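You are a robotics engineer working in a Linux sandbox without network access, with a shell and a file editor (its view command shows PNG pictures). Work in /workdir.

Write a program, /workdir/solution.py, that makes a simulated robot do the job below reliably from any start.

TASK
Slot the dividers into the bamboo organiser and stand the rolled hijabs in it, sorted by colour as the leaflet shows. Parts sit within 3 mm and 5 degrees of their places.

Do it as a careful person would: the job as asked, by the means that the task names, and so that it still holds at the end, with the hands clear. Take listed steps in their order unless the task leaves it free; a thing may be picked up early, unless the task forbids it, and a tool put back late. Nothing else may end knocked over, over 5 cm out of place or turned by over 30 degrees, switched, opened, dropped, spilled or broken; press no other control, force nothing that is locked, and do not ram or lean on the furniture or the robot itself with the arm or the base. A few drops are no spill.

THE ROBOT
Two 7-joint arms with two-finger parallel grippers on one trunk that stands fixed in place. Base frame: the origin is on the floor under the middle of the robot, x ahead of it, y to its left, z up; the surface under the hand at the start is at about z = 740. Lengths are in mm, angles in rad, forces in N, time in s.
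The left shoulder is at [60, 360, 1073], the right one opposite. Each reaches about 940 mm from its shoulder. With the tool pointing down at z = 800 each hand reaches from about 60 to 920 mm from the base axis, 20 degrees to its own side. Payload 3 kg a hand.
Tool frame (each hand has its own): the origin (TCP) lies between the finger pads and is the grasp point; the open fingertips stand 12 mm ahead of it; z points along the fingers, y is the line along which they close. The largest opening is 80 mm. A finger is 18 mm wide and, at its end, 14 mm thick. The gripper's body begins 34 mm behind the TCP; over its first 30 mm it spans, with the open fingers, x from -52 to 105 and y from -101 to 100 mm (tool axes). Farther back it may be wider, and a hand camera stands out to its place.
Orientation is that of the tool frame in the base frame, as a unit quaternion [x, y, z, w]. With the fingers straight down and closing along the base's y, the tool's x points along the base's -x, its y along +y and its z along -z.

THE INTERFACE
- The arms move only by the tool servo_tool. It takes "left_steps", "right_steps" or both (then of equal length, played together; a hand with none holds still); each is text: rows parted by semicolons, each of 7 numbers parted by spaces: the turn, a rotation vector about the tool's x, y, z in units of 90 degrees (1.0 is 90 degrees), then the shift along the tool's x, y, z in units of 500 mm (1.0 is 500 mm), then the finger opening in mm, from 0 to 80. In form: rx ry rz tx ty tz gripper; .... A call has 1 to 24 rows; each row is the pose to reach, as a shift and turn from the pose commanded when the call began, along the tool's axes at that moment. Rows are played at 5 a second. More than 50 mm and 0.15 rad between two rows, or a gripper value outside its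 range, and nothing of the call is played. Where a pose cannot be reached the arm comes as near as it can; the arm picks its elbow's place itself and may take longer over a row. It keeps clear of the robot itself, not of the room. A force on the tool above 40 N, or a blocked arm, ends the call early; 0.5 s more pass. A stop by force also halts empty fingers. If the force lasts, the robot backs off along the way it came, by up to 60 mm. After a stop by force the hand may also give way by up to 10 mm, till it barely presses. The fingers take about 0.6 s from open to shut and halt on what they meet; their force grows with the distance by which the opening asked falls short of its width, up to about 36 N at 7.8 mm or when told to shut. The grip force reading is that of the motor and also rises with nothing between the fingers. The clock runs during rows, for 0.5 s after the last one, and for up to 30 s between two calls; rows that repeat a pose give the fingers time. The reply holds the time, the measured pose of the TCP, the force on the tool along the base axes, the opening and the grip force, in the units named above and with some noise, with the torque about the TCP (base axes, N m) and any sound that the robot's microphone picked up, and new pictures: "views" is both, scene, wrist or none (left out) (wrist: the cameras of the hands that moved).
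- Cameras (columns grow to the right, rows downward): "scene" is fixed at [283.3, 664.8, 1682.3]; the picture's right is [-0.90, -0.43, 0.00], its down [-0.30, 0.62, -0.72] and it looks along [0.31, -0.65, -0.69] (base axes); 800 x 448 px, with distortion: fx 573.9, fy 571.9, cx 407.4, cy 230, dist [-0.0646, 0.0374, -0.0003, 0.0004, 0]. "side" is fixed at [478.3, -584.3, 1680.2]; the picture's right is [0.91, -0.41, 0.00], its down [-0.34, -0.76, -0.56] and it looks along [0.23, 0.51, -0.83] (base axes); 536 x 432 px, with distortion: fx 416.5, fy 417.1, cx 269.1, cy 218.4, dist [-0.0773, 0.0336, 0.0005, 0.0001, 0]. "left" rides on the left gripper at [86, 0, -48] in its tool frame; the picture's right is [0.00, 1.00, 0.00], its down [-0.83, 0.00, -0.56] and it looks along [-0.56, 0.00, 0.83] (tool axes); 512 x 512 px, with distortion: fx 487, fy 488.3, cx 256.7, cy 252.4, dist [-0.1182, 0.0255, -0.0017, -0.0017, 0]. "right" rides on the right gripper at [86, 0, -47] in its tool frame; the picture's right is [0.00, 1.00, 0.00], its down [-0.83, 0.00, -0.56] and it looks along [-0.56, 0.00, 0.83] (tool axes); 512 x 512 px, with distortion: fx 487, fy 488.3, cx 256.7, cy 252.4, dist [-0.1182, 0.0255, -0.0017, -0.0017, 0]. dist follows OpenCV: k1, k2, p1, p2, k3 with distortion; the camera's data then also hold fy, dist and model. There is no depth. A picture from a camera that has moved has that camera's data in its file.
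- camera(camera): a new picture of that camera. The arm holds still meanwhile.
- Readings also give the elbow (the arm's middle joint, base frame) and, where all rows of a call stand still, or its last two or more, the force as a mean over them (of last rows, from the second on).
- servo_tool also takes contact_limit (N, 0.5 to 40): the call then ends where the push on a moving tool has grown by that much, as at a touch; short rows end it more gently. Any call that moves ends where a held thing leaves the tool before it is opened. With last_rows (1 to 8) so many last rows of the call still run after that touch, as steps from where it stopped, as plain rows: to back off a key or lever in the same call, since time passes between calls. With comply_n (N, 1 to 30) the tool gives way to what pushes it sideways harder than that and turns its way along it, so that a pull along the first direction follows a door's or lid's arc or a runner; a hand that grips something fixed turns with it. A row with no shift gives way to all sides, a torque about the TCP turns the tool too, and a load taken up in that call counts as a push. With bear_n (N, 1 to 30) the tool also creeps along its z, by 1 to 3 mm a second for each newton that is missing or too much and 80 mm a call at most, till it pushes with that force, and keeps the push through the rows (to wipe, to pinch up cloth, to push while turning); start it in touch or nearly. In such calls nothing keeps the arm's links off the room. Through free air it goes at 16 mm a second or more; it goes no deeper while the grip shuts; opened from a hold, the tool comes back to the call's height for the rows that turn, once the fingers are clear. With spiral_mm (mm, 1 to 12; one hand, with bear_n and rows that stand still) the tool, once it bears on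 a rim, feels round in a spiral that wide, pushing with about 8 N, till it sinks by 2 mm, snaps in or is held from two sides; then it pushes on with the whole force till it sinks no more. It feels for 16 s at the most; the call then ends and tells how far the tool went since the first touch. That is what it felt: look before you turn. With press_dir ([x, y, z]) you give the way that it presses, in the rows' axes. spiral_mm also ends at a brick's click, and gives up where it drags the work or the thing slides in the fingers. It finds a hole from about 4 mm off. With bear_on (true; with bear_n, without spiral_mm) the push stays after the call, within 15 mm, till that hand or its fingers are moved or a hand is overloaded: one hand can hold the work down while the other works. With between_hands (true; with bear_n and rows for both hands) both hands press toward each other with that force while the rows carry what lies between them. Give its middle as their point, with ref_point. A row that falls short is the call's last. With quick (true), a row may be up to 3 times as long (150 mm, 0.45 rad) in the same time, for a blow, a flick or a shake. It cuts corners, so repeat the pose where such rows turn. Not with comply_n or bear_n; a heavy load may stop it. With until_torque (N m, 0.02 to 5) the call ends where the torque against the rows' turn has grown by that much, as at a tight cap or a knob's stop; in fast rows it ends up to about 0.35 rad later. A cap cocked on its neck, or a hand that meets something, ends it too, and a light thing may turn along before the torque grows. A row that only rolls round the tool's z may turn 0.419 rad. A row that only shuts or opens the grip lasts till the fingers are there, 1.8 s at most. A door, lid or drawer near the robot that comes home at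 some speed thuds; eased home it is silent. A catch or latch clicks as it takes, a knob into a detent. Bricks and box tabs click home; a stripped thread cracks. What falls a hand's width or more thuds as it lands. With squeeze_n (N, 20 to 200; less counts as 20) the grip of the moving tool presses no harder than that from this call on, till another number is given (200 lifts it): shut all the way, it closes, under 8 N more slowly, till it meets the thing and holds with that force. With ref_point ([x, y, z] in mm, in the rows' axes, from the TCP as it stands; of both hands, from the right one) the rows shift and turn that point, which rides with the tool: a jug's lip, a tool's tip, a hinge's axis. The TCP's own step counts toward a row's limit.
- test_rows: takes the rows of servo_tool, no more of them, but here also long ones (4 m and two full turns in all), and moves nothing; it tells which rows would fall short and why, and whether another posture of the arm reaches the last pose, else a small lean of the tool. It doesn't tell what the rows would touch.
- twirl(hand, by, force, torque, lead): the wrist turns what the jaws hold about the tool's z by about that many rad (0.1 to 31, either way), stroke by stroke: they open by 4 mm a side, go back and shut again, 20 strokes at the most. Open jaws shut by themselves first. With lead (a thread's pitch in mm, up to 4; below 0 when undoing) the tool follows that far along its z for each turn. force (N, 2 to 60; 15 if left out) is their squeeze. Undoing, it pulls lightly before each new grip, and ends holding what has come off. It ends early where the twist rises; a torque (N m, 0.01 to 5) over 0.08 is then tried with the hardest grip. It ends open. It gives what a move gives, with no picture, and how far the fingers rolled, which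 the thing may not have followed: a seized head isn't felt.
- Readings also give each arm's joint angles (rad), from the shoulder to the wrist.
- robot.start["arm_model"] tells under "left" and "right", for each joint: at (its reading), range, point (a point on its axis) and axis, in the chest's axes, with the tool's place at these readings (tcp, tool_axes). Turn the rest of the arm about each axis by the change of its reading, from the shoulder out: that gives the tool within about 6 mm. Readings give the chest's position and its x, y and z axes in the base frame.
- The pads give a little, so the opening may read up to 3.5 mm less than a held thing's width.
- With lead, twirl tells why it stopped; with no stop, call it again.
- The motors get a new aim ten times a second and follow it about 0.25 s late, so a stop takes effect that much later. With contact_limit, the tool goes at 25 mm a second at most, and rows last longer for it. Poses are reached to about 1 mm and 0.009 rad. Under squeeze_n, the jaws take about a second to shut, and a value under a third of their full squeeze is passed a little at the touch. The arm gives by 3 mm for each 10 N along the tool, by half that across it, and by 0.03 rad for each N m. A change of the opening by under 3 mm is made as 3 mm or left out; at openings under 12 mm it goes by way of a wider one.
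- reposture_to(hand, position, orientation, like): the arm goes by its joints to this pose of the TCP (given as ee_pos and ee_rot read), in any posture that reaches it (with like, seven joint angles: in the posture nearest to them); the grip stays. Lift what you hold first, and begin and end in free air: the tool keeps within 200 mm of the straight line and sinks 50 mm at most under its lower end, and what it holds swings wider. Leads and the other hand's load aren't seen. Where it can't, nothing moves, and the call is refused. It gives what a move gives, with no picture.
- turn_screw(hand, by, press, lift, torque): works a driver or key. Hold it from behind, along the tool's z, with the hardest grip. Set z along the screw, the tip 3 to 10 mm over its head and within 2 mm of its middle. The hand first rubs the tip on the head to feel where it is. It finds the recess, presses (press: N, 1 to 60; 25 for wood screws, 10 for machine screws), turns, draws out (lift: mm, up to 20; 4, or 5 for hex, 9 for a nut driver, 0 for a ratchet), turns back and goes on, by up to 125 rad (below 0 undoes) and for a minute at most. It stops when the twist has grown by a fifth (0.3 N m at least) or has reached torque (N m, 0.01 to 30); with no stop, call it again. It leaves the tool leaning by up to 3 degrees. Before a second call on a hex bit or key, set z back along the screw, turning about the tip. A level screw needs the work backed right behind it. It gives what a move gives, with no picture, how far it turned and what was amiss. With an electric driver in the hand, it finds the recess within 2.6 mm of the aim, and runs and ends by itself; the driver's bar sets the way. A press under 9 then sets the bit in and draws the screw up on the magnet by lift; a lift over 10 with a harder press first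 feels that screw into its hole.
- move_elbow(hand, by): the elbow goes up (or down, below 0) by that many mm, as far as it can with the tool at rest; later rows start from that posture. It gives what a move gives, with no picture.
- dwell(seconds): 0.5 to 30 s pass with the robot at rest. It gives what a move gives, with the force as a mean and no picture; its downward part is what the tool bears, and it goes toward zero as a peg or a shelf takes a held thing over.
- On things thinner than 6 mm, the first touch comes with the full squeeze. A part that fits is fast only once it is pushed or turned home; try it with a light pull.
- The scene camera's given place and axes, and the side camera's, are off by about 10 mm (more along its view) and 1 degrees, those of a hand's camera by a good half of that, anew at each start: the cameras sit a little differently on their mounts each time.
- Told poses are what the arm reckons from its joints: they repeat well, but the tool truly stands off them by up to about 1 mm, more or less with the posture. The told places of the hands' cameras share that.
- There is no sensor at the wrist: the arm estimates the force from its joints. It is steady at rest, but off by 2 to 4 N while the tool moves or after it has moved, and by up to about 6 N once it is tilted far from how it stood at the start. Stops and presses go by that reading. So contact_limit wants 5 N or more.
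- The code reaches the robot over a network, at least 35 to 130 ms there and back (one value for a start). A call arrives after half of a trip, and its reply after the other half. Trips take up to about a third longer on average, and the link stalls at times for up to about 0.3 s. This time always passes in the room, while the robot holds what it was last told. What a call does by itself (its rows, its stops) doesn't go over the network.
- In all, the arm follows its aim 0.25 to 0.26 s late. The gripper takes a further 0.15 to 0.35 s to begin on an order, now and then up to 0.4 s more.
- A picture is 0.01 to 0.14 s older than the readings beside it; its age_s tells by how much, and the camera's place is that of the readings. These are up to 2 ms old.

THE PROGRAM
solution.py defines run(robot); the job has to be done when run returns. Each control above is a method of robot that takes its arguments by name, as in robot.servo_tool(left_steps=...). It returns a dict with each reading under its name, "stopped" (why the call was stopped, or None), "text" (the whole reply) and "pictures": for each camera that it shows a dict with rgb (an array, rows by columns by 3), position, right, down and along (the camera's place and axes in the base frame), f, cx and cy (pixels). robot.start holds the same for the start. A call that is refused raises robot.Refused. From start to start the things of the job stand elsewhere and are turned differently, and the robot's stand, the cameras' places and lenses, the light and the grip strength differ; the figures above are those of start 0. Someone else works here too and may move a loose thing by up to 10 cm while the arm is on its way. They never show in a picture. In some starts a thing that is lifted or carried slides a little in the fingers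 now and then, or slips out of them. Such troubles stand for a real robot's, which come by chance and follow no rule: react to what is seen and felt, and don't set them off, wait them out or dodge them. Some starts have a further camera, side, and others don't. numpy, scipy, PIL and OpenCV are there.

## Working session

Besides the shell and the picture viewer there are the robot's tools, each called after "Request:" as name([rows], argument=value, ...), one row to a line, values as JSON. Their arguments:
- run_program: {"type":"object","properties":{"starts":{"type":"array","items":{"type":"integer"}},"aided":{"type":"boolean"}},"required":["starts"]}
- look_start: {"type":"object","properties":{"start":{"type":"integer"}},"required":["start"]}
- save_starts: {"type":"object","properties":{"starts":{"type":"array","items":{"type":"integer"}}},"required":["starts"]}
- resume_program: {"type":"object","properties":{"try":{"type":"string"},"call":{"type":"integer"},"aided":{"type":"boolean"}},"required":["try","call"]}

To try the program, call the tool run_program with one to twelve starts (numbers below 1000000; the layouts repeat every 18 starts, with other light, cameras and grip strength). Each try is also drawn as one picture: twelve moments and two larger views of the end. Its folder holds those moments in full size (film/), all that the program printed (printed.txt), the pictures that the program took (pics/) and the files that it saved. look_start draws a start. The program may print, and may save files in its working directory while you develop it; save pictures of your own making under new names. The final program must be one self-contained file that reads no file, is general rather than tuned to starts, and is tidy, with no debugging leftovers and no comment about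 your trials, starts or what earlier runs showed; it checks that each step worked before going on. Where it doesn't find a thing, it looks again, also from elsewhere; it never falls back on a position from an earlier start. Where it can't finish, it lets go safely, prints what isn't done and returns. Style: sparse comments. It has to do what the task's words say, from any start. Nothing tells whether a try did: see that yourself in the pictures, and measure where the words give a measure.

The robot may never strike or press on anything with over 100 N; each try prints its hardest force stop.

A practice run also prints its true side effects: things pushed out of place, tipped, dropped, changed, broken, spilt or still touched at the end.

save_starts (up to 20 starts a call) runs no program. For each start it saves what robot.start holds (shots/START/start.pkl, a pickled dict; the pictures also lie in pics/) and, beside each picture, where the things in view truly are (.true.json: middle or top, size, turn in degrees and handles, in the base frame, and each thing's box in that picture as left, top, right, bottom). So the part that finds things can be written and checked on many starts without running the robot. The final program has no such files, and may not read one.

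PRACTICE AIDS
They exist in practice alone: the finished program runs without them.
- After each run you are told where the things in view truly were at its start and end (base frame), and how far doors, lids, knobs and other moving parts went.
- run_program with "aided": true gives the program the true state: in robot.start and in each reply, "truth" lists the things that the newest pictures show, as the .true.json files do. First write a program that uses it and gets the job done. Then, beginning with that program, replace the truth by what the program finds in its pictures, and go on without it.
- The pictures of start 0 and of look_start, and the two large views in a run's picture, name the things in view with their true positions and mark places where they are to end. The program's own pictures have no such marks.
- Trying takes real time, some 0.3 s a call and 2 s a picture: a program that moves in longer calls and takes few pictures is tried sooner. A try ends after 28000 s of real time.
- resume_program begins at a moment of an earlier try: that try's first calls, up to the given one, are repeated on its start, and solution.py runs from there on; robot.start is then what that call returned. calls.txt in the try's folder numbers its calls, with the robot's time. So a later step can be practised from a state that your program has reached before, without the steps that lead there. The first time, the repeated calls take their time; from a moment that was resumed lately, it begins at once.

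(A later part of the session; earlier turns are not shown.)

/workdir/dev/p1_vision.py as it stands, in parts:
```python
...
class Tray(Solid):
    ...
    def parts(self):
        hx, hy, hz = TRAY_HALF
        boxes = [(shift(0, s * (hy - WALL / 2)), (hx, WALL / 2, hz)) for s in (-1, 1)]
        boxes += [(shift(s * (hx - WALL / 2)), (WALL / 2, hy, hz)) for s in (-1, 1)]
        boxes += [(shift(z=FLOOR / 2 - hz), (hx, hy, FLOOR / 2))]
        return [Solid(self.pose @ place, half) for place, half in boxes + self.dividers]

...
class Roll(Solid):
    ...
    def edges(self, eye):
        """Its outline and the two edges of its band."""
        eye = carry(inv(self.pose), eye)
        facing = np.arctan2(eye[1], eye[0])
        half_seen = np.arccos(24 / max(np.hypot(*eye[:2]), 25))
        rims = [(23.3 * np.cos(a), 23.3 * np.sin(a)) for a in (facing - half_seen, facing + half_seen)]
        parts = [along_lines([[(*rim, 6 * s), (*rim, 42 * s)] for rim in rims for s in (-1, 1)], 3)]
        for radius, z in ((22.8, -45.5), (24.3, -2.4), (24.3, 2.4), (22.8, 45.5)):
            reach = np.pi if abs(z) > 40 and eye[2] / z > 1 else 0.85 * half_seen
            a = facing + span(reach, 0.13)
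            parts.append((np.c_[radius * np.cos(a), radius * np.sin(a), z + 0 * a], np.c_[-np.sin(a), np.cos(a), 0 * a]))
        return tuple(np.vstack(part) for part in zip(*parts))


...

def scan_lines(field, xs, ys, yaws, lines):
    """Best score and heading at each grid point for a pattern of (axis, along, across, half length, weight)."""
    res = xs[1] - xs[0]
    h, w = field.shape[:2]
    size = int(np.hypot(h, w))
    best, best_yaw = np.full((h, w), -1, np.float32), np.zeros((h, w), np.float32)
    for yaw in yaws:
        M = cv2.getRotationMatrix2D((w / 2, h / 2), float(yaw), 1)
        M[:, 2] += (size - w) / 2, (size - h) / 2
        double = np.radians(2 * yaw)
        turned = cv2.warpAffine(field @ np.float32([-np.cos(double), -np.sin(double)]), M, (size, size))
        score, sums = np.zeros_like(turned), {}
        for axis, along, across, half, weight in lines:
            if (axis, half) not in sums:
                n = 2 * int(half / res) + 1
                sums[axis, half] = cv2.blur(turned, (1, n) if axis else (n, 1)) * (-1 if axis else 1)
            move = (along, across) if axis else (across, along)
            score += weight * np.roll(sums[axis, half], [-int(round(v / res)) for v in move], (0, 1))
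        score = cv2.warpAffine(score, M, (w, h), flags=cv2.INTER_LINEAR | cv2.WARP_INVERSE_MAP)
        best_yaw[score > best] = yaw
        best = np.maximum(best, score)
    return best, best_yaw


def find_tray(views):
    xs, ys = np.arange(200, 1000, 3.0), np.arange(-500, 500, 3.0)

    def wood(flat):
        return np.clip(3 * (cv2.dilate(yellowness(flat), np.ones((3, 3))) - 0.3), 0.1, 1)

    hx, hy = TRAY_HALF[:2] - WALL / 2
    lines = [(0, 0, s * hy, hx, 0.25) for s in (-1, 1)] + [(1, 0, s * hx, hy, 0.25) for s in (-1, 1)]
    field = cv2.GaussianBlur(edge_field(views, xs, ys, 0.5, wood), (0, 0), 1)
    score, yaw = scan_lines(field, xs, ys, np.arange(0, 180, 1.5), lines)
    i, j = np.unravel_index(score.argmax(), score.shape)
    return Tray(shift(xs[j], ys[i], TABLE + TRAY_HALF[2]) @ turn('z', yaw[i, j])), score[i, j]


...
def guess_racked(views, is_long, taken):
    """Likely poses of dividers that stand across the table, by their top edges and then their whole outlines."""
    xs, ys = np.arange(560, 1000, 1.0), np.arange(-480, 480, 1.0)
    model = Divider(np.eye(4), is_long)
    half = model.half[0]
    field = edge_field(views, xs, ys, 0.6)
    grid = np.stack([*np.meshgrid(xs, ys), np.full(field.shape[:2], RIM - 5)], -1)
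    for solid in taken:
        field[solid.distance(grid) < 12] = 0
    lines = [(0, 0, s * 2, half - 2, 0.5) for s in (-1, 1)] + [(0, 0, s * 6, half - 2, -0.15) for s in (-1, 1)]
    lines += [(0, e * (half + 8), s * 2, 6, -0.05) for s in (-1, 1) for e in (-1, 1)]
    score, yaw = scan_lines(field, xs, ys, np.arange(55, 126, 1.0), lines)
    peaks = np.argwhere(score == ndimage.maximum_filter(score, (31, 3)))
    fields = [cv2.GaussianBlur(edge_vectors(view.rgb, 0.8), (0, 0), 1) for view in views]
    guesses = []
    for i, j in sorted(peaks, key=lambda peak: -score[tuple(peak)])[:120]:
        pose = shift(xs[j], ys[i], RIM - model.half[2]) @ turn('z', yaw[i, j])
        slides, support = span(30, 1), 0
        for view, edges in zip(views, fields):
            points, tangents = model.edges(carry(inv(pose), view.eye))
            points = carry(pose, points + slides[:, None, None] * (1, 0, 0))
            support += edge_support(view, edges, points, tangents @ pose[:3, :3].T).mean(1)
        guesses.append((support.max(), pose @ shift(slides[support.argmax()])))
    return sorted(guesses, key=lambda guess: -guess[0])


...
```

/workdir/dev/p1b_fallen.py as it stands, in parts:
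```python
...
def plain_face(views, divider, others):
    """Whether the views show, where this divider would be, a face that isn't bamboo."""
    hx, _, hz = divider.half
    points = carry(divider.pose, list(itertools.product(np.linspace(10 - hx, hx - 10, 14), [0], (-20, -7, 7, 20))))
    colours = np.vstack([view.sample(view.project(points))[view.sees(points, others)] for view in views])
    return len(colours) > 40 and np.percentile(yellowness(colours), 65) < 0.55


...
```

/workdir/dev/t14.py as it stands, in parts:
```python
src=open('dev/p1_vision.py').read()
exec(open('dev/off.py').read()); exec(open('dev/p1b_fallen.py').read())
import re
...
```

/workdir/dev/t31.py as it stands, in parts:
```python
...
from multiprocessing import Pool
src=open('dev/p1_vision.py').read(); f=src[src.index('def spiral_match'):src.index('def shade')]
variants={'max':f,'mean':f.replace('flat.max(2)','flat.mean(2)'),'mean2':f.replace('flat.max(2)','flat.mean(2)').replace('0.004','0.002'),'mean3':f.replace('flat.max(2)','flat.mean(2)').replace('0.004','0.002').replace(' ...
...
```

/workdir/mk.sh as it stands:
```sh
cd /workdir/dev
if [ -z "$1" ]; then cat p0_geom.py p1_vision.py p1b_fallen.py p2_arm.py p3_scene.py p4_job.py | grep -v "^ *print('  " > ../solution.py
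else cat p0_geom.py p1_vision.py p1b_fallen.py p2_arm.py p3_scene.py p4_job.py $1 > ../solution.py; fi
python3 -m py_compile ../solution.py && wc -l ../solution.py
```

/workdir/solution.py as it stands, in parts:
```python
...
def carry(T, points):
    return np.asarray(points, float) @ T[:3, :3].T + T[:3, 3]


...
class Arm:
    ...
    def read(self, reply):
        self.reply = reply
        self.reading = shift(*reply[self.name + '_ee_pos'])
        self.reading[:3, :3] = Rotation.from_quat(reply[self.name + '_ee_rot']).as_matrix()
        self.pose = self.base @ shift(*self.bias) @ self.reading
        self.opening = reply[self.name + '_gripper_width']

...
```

```bash
cd /workdir && python3 - <<'E'
p='dev/p1_vision.py'; s=open(p).read()
s=s.replace("def scan_lines(field, xs, ys, yaws, lines):","def scan_lines(field, res, yaws, lines):").replace("""half length, weight).\"\"\"
    res = xs[1] - xs[0]
""","""half length, weight).\"\"\"
""")
s=s.replace("scan_lines(field, xs, ys, np.arange(0, 180, 1.5), lines)","scan_lines(field, xs[1] - xs[0], np.arange(0, 180, 1.5), lines)").replace("scan_lines(field, xs, ys, np.arange(55, 126, 1.0), lines)","scan_lines(field, xs[1] - xs[0], np.arange(55, 126, 1.0), lines)")
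s=s.replace("""            parts.append((np.c_[radius * np.cos(a), radius * np.sin(a), z + 0 * a], np.c_[-np.sin(a), np.cos(a), 0 * a]))
""","""            c, s = np.cos(a), np.sin(a)
            parts.append((np.c_[radius * c, radius * s, z + 0 * a], np.c_[-s, c, 0 * a]))
""")
open(p,'w').write(s)
p='dev/p1b_fallen.py'; s=open(p).read()
s=s.replace("""    hx, _, hz = divider.half
    points = carry(divider.pose, list(itertools.product(np.linspace(10""","""    hx = divider.half[0]
    points = carry(divider.pose, list(itertools.product(np.linspace(10""")
open(p,'w').write(s)
E
sh mk.sh; awk 'length>120{print FILENAME": "FNR": "length}' solution.py; grep -n "scan_lines" solution.py; sed -n '/def find_divider/,/def find_roll/p' solution.py; ls runs/025_start135/pics | tail -3; cat runs/025_start135/printed.txt | head -5
```

```text
1896 ../solution.py
460:def scan_lines(field, res, yaws, lines):
492:    score, yaw = scan_lines(field, xs[1] - xs[0], np.arange(0, 180, 1.5), lines)
526:    score, yaw = scan_lines(field, xs[1] - xs[0], np.arange(55, 126, 1.0), lines)
    def find_divider(self, is_long):
        """The nearest divider of this kind in its rack, freshly measured."""
        scene = self.scene
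        x, y = scene.tray.at[:2]
        known = sorted((d.at for d in scene.spare if d.is_long == is_long), key=lambda at: at[0])
        side = 1 if is_long else -1
        targets = known[:1] + [(x + 200, y + side * out, RIM - 29) for out in (140, 0, 280, -140, -280)]
        rest = [d for d in scene.spare if d.is_long != is_long]

        def look(at, distance=300, pitch=0):
            view = self.view(self.nearer(at), at, distance, 0, pitch)
            scene.note_rolls(view)
            return find_racked([view], is_long, [scene.tray, scene.leaflet] + rest, scene.tray.parts() + scene.rolls)

        for target, stance in itertools.product(targets, ((), (380, -12))):
            found = look(target, *stance)
            if found and np.linalg.norm(found[0].at - target) > 45:
                found = look(found[0].at) or found
            if found:
                scene.spare = rest + found
                return found[0]
        scene.spare = rest
        scene.lost_dividers.append(np.array(targets[0]))
        raise Trouble("it wasn't found")

    def find_lost_divider(self, is_long, groove):
        """The divider last lost, however it lies, and whether it is down in this groove."""
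        scene = self.scene
        scene.lying, seated = [], []

        def find(views, place):
            seated[:] = [scene.seated(views, is_long, groove)]
            return seated[0] or find_fallen_divider(views, is_long, scene.solids())

        divider = self.search(find, scene.lost_dividers.pop())
        scene.lost_dividers.append(divider.at)
        return divider, divider is seated[0]

    def find_roll(self, colour):
430_left.png
432_left.json
432_left.png
FINAL 10 1.7
END 601.7 594.2
```

```bash
cd /workdir; wc -l solution.py; python3 -c "import ast;ast.parse(open('solution.py').read());print('ok')"; grep -n "open(\|pickle\|truth\|imwrite" solution.py | head; ls runs | tail -15
```

```text
1896 solution.py
ok
024_start121
024_start122
024_start123
025_start124
025_start125
025_start126
025_start127
025_start128
025_start129
025_start130
025_start131
025_start132
025_start133
025_start134
025_start135
```

```bash
cd /workdir; sed -n 1,420p solution.py
```

```text
"""Slots the dividers into the bamboo organiser and stands the rolled hijabs in it by colour."""
import itertools

import cv2
import numpy as np
from scipy import ndimage
from scipy.optimize import least_squares, linear_sum_assignment
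from scipy.spatial.transform import Rotation

TABLE = 740.0
TRAY_HALF = np.array([134.0, 102.0, 32.0])
WALL, FLOOR = 6.0, 5.0
RIM = TABLE + 2 * TRAY_HALF[2]
LONG_HALF = np.array([127.0, 2.0, 29.0])
SHORT_HALF = np.array([95.0, 2.0, 29.0])
ROLL_HALF = np.array([24.0, 24.0, 46.0])
LONG_GROOVES = (32.0, -32.0)
SHORT_GROOVES = (-64.0, 0.0, 64.0)
SPIRAL_PITCH = 5.8
SPIRAL_BIAS = np.array([0.0, 0.55, 0.0])
TRAVEL = 950.0

# The leaflet's plan, from the back row to the row by the label, each from left to right.
PLAN = (('green', 'teal', 'blue', 'purple'),
        ('yellow', 'orange', 'red', 'pink'),
        ('white', 'tan', 'brown', 'black'))
COLOURS = {'green': (88, 110, 66), 'teal': (49, 99, 97), 'blue': (46, 59, 92), 'purple': (98, 67, 105),
           'yellow': (184, 149, 52), 'orange': (135, 70, 38), 'red': (122, 44, 48), 'pink': (155, 106, 112),
           'white': (182, 179, 172), 'tan': (167, 141, 107), 'brown': (85, 59, 44), 'black': (48, 47, 47)}


# ---------------------------------------------------------------- geometry

def shift(x=0.0, y=0.0, z=0.0):
    T = np.eye(4)
    T[:3, 3] = x, y, z
    return T


def turn(axis, degrees):
    i, j = {'x': (1, 2), 'y': (2, 0), 'z': (0, 1)}[axis]
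    c, s = np.cos(np.radians(degrees)), np.sin(np.radians(degrees))
    T = np.eye(4)
    T[i, i], T[i, j], T[j, i], T[j, j] = c, -s, s, c
    return T


def twist(v):
    T = shift(*v[:3])
    T[:3, :3] = cv2.Rodrigues(np.array(v[3:], float))[0]
    return T


def untwist(T):
    return np.r_[T[:3, 3], Rotation.from_matrix(T[:3, :3]).as_rotvec()]


def inv(T):
    return np.linalg.inv(T)


def carry(T, points):
    return np.asarray(points, float) @ T[:3, :3].T + T[:3, 3]


def unit(v):
    return v / np.maximum(np.linalg.norm(v, axis=-1, keepdims=True), 1e-9)


def heading(T):
    return np.degrees(np.arctan2(T[1, 0], T[0, 0]))


def wrap(degrees, period=360.0):
    return (degrees + period / 2) % period - period / 2


def raised(pose, by):
    return shift(z=by) @ pose


def at_height(pose, z):
    return raised(pose, z - pose[2, 3])


def backed(pose, by):
    return pose @ shift(z=-by)


def slant(pose):
    """How far a tool is from pointing straight down, in degrees."""
    return np.degrees(np.arccos(np.clip(-pose[2, 2], -1, 1)))


def apart(A, B):
    """Distance in mm and angle in degrees between two poses."""
    v = untwist(inv(A) @ B)
    return np.linalg.norm(v[:3]), np.degrees(np.linalg.norm(v[3:]))


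class Solid:
    """A box, or a cylinder about its z, with its origin in the middle."""

    def __init__(self, pose, half, is_round=False):
        self.pose, self.half, self.is_round = pose, np.array(half, float), is_round

    @property
    def at(self):
        return self.pose[:3, 3]

    @property
    def lowest(self):
        return self.at[2] - np.abs(self.pose[2, :3]) @ self.half

    def distance(self, points):
        p = np.abs(carry(inv(self.pose), points))
        if self.is_round:
            p = np.stack([np.hypot(p[..., 0], p[..., 1]), p[..., 2]], -1)
        d = p - self.half[-p.shape[-1]:]
        return np.linalg.norm(np.maximum(d, 0), axis=-1) + np.minimum(d.max(-1), 0)

    def hides(self, eye, points, grow=0.0):
        back = inv(self.pose)
        start = carry(back, eye)
        ray = carry(back, points) - start + 1e-9
        half = self.half + grow
        a, b = (-half - start) / ray, (half - start) / ray
        enter, leave = np.minimum(a, b), np.maximum(a, b)
        if self.is_round:
            square = (ray[:, :2] ** 2).sum(1)
            middle = -(ray[:, :2] @ start[:2]) / square
            gap = middle ** 2 - (start[:2] @ start[:2] - half[0] ** 2) / square
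            root = np.where(gap > 0, np.sqrt(np.abs(gap)), -1.0)
            enter[:, 0], leave[:, 0] = middle - root, middle + root
        return np.maximum(enter.max(1), 0) < np.minimum(leave.min(1), 1)


def along_lines(lines, spacing):
    """Points and tangents spread over line segments."""
    points, tangents = [], []
    for a, b in np.asarray(lines, float):
        n = max(2, int(np.linalg.norm(b - a) / spacing))
        points.append(a + (b - a) * ((np.arange(n) + 0.5) / n)[:, None])
        tangents.append(np.tile(unit(b - a), (n, 1)))
    return np.vstack(points), np.vstack(tangents)


# ---------------------------------------------------------------- pictures

class View:
    """A picture with its camera's place, as told and as corrected."""

    def __init__(self, picture):
        self.rgb = np.asarray(picture['rgb'], np.float32)
        self.focal = np.array([picture['f'], picture.get('fy', picture['f'])])
        self.centre = np.array([picture['cx'], picture['cy']])
        self.dist = np.array(picture.get('dist', np.zeros(5)), float)
        self.told = shift(*picture['position'])
        axes = np.array([picture['right'], picture['down'], picture['along']]).T
        self.told[:3, :3] = Rotation.from_matrix(axes).as_matrix()
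        self.pose = self.told
        self.blockers = []

    @property
    def eye(self):
        return self.pose[:3, 3]

    def project(self, points, pose=None):
        pose = self.pose if pose is None else pose
        q = (np.asarray(points, float) - pose[:3, 3]) @ pose[:3, :3]
        depth = np.maximum(q[..., 2], 1e-3)
        x, y = np.clip(q[..., 0] / depth, -1.2, 1.2), np.clip(q[..., 1] / depth, -1.2, 1.2)
        k1, k2, p1, p2, k3 = self.dist
        r = x * x + y * y
        bent = [x * k + 2 * p1 * x * y + p2 * (r + 2 * x * x),
                y * k + 2 * p2 * x * y + p1 * (r + 2 * y * y)]
        return np.stack(bent, -1) * self.focal + self.centre

    def rays(self, pixels):
        K = np.array([[self.focal[0], 0, self.centre[0]], [0, self.focal[1], self.centre[1]], [0, 0, 1]])
        flat = cv2.undistortPoints(np.array(pixels, float).reshape(-1, 1, 2), K, self.dist).reshape(-1, 2)
        return unit(np.c_[flat, np.ones(len(flat))] @ self.pose[:3, :3].T)

    def on_level(self, pixels, z):
        rays = self.rays(pixels)
        return self.eye + rays * (z - self.eye[2]) / np.minimum(rays[:, 2:], -0.2)

    def inside(self, pixels, border=3):
        size = np.array(self.rgb.shape[1::-1])
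        return ((pixels >= border) & (pixels <= size - 1 - border)).all(-1)

    def sees(self, points, others=(), border=6):
        points = np.atleast_2d(points)
        seen = self.inside(self.project(points), border)
        for solid in [*self.blockers, *others]:
            seen &= ~solid.hides(self.eye, points, 1.5)
        return seen

    def sample(self, pixels, image=None):
        image = self.rgb if image is None else image
        flat = np.asarray(pixels, np.float32).reshape(len(pixels), -1, 2)
        values = cv2.remap(image, flat[..., 0], flat[..., 1], cv2.INTER_LINEAR, borderMode=cv2.BORDER_REPLICATE)
        return values.reshape(np.shape(pixels)[:-1] + image.shape[2:])

    def flatten(self, plane, xs, ys):
        """The picture redrawn on a plane's grid (rows follow ys), and where it has data."""
        x, y = np.meshgrid(xs, ys)
        points = carry(plane, np.stack([x, y, 0 * x], -1))
        pixels = self.project(points)
        valid = self.inside(pixels)
        for solid in self.blockers:
            valid[valid] = ~solid.hides(self.eye, points[valid], 1.5)
        return self.sample(pixels), valid

    def normals(self, points, tangents):
        pixels = self.project(points)
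        along = unit(self.project(points + 0.2 * tangents) - pixels)
        return pixels, np.stack([-along[:, 1], along[:, 0]], -1)

    def edge_profiles(self, pixels, normals, reach):
        """Edge strength at half-pixel steps across each of the given edge points."""
        steps = np.arange(-reach - 2.5, reach + 2.6, 0.5)
        sideways = np.stack([normals[:, 1], -normals[:, 0]], -1)
        grid = (pixels[:, None, None] + steps[:, None, None] * normals[:, None, None]
                + np.arange(-2, 3)[:, None] * sideways[:, None, None])
        colour = self.sample(grid).mean(2)
        slope = ndimage.gaussian_filter1d(colour, 1.3, axis=1, order=1)
        level = ndimage.gaussian_filter1d(colour.mean(2), 4, axis=1)
        return steps[5:-5], (np.linalg.norm(slope, axis=2) * 100 / (level + 40))[:, 5:-5]

    def find_edges(self, points, tangents, reach):
        """For each model point: the edge's pixel, its normal, and whether one was found."""
        pixels, normals = self.normals(points, tangents)
        steps, strength = self.edge_profiles(pixels, normals, reach)
        inner = strength[:, 1:-1]
        peaks = (inner >= strength[:, :-2]) & (inner > strength[:, 2:]) & (inner > 1.2)
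        merit = np.where(peaks, np.sqrt(inner) * np.exp(-(steps[1:-1] / reach) ** 2), 0)
        rows, best = np.arange(len(points)), merit.argmax(1) + 1
        a, b, c = (strength[rows, best + k] for k in (-1, 0, 1))
        offset = steps[best] + 0.25 * np.clip((a - c) / np.minimum(a - 2 * b + c, -1e-6), -1, 1)
        return pixels + offset[:, None] * normals, normals, merit.max(1) > 0


# ---------------------------------------------------------------- the things

class Tray(Solid):
    """x runs along the rows and the label is on the -y wall."""

    def __init__(self, pose, dividers=()):
        super().__init__(pose, TRAY_HALF)
        self.dividers = list(dividers)

    def edges(self, eye):
        hx, hy, hz = TRAY_HALF
        lines = []
        for s, inset in itertools.product((-1, 1), (0, WALL)):
            lines += [[(9 - hx, s * (hy - inset), hz), (hx - 9, s * (hy - inset), hz)],
                      [(s * (hx - inset), 9 - hy, hz), (s * (hx - inset), hy - 9, hz)]]
        return along_lines(lines, 5)

    def parts(self):
        hx, hy, hz = TRAY_HALF
        boxes = [(shift(0, s * (hy - WALL / 2)), (hx, WALL / 2, hz)) for s in (-1, 1)]
        boxes += [(shift(s * (hx - WALL / 2)), (WALL / 2, hy, hz)) for s in (-1, 1)]
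        boxes += [(shift(z=FLOOR / 2 - hz), (hx, hy, FLOOR / 2))]
        return [Solid(self.pose @ place, half) for place, half in boxes + self.dividers]

    def covers(self, point, margin=0.0):
        return bool((np.abs(carry(inv(self.pose), point)[:2]) < TRAY_HALF[:2] + margin).all())


class Divider(Solid):
    """x runs along it; a long one has its notches on top, a short one below."""

    def __init__(self, pose, is_long):
        super().__init__(pose, LONG_HALF if is_long else SHORT_HALF)
        self.is_long, self.racked = is_long, False
        self.notches = sorted(SHORT_GROOVES if is_long else LONG_GROOVES)
        self.notched_edge = 1 if is_long else -1

    def edges(self, eye):
        hx, hy, hz = self.half
        eye = carry(inv(self.pose), eye)
        near = hy if eye[1] > 0 else -hy
        lines = []
        for edge, y in itertools.product((-1, 1), (-hy, hy)):
            cuts = [-hx - 2, *(self.notches if edge == self.notched_edge else ()), hx + 2]
            if edge * eye[2] > hz or (y == near and abs(eye[1]) > 15):
                lines += [[(a + 6, y, edge * hz), (b - 6, y, edge * hz)] for a, b in zip(cuts, cuts[1:])]
        points, tangents = along_lines(lines or [[(-hx, near, 0), (hx, near, 0)]], 5)
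        if abs(eye[1]) > 25:
            lines = [[(x, near, 5 - hz), (x, near, hz - 3)] for x in (-hx, hx)]
            lines += [[(n + x, near, self.notched_edge), (n + x, near, self.notched_edge * (hz - 5))]
                      for n in self.notches for x in (-2.5, 2.5)]
            more = along_lines(lines, 3)
        else:
            ends = [-hx, hx] + [n + x for n in self.notches for x in (-4.7, 4.7) if self.is_long]
            more = along_lines([[(x, -0.9, hz), (x, 0.9, hz)] for x in ends], 0.3)
        return np.vstack([points, more[0]]), np.vstack([tangents, more[1]])


class Roll(Solid):
    def __init__(self, pose):
        super().__init__(pose, ROLL_HALF, True)
        self.shades, self.trail, self.colour, self.seen_in = [], [], None, 0

    @property
    def top(self):
        return carry(self.pose, (0, 0, ROLL_HALF[2]))

    @property
    def stands(self):
        """Whether it has been seen from several sides at one place, as only a standing roll is."""
        return len(self.trail) > 1 and np.ptp(self.trail, axis=0).max() < 6

    def edges(self, eye):
        """Its outline and the two edges of its band."""
        eye = carry(inv(self.pose), eye)
        facing = np.arctan2(eye[1], eye[0])
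        half_seen = np.arccos(24 / max(np.hypot(*eye[:2]), 25))
        rims = [(23.3 * np.cos(a), 23.3 * np.sin(a)) for a in (facing - half_seen, facing + half_seen)]
        parts = [along_lines([[(*rim, 6 * s), (*rim, 42 * s)] for rim in rims for s in (-1, 1)], 3)]
        for radius, z in ((22.8, -45.5), (24.3, -2.4), (24.3, 2.4), (22.8, 45.5)):
            reach = np.pi if abs(z) > 40 and eye[2] / z > 1 else 0.85 * half_seen
            a = facing + span(reach, 0.13)
            c, s = np.cos(a), np.sin(a)
            parts.append((np.c_[radius * c, radius * s, z + 0 * a], np.c_[-s, c, 0 * a]))
        return tuple(np.vstack(part) for part in zip(*parts))


# ---------------------------------------------------------------- fitting edges

def visible_edges(view, thing, others):
    points, tangents = thing.edges(view.eye)
    seen = view.sees(carry(thing.pose, points), others)
    return points[seen], tangents[seen]


def search_edges(views, thing, ranges, others=()):
    """Moves the thing to the best of a grid of small offsets; ranges: {twist index: values}."""
    offsets = np.array(list(itertools.product(*ranges.values())), np.float32)
    score = np.zeros(len(offsets))
    for view in views:
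        points, tangents = visible_edges(view, thing, others)
        if len(points) < 5:
            continue
        pixels, normals = view.normals(carry(thing.pose, points), tangents @ thing.pose[:3, :3].T)
        slopes = [((view.project(carry(thing.pose @ twist(np.eye(6)[k] * 1e-3), points)) - pixels)
                   * normals).sum(1) * 1e3 for k in ranges]
        moved = offsets @ np.array(slopes, np.float32)
        reach = min(np.ceil(np.abs(moved).max()), 120)
        strength = np.sqrt(np.minimum(view.edge_profiles(pixels, normals, reach)[1], 6))
        index = np.clip(np.rint(2 * (moved + reach)), 0, strength.shape[1] - 1).astype(np.int32)
        score += strength[np.arange(len(points)), index].sum(1)
    score *= 1 - 0.015 * ((offsets / (np.abs(offsets).max(0) + 1e-9)) ** 2).sum(1)
    step = np.zeros(6)
    step[list(ranges)] = offsets[score.argmax()]
    thing.pose = thing.pose @ twist(step)


def match_edges(view, thing, others, reach):
    points, tangents = visible_edges(view, thing, others)
    if not len(points):
        return points, np.zeros((0, 2)), np.zeros((0, 2)), np.zeros(0, bool)
    return (points, *view.find_edges(carry(thing.pose, points), tangents @ thing.pose[:3, :3].T, reach))


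def edge_gaps(view, pose, match, camera=None):
    points, pixels, normals, found = match
    return ((view.project(carry(pose, points), camera) - pixels) * normals).sum(1)[found]


def tempered(gaps):
    """Residuals whose squares give little weight to outliers."""
    return np.sign(gaps) * np.sqrt(np.log1p(gaps ** 2))


def fit_edges(views, thing, slack, others=(), reaches=(3.5, 2.5)):
    """Refines the thing's pose; slack is its leeway per twist index (0: fixed).

    Returns the share of its visible outline that the pictures bear out, and how much was visible."""
    slack = np.array(slack, float)
    first, x = thing.pose, np.zeros(6)
    for reach in reaches:
        matches = [match_edges(view, thing, others, reach) for view in views]

        def gaps(x):
            return np.concatenate([edge_gaps(v, first @ twist(x * slack), m) for v, m in zip(views, matches)])

        x = least_squares(lambda x: np.r_[tempered(gaps(x) / 0.6), x], x, max_nfev=25).x
        thing.pose = first @ twist(x * slack)
    visible = sum(len(m[0]) for m in matches)
    return (np.abs(gaps(x)) < 1.2).sum() / max(visible, 1), visible


def span(half, step):
    return np.arange(-round(half / step), round(half / step) + 1) * step


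FLAT = (5, 5, 0, 0, 0, 0.05)


def calibrate(whole, partial, tray):
    """Where a hand's camera truly sits, from views of the whole tray and of parts of it.

    Also gives the least share of the rim that agrees in a view of the whole."""
    views = whole + partial
    copies = [Tray(tray.pose) for _ in views]

    def poses(x):
        return tray.pose @ twist([x[0], x[1], 0, 0, 0, x[2] / 100]), twist(x[3:] * [5, 5, 7, 0.009, 0.009, 0.009])

    def gaps(x):
        pose, mount = poses(x)
        seen = np.concatenate([edge_gaps(v, pose, m, v.told @ mount) for v, m in zip(views, matches)])
        return np.r_[tempered(seen), 1.5 * x[3:]]

    x = np.zeros(9)
    for wide, used in ((15, whole), (6, views), (3, views)):
```

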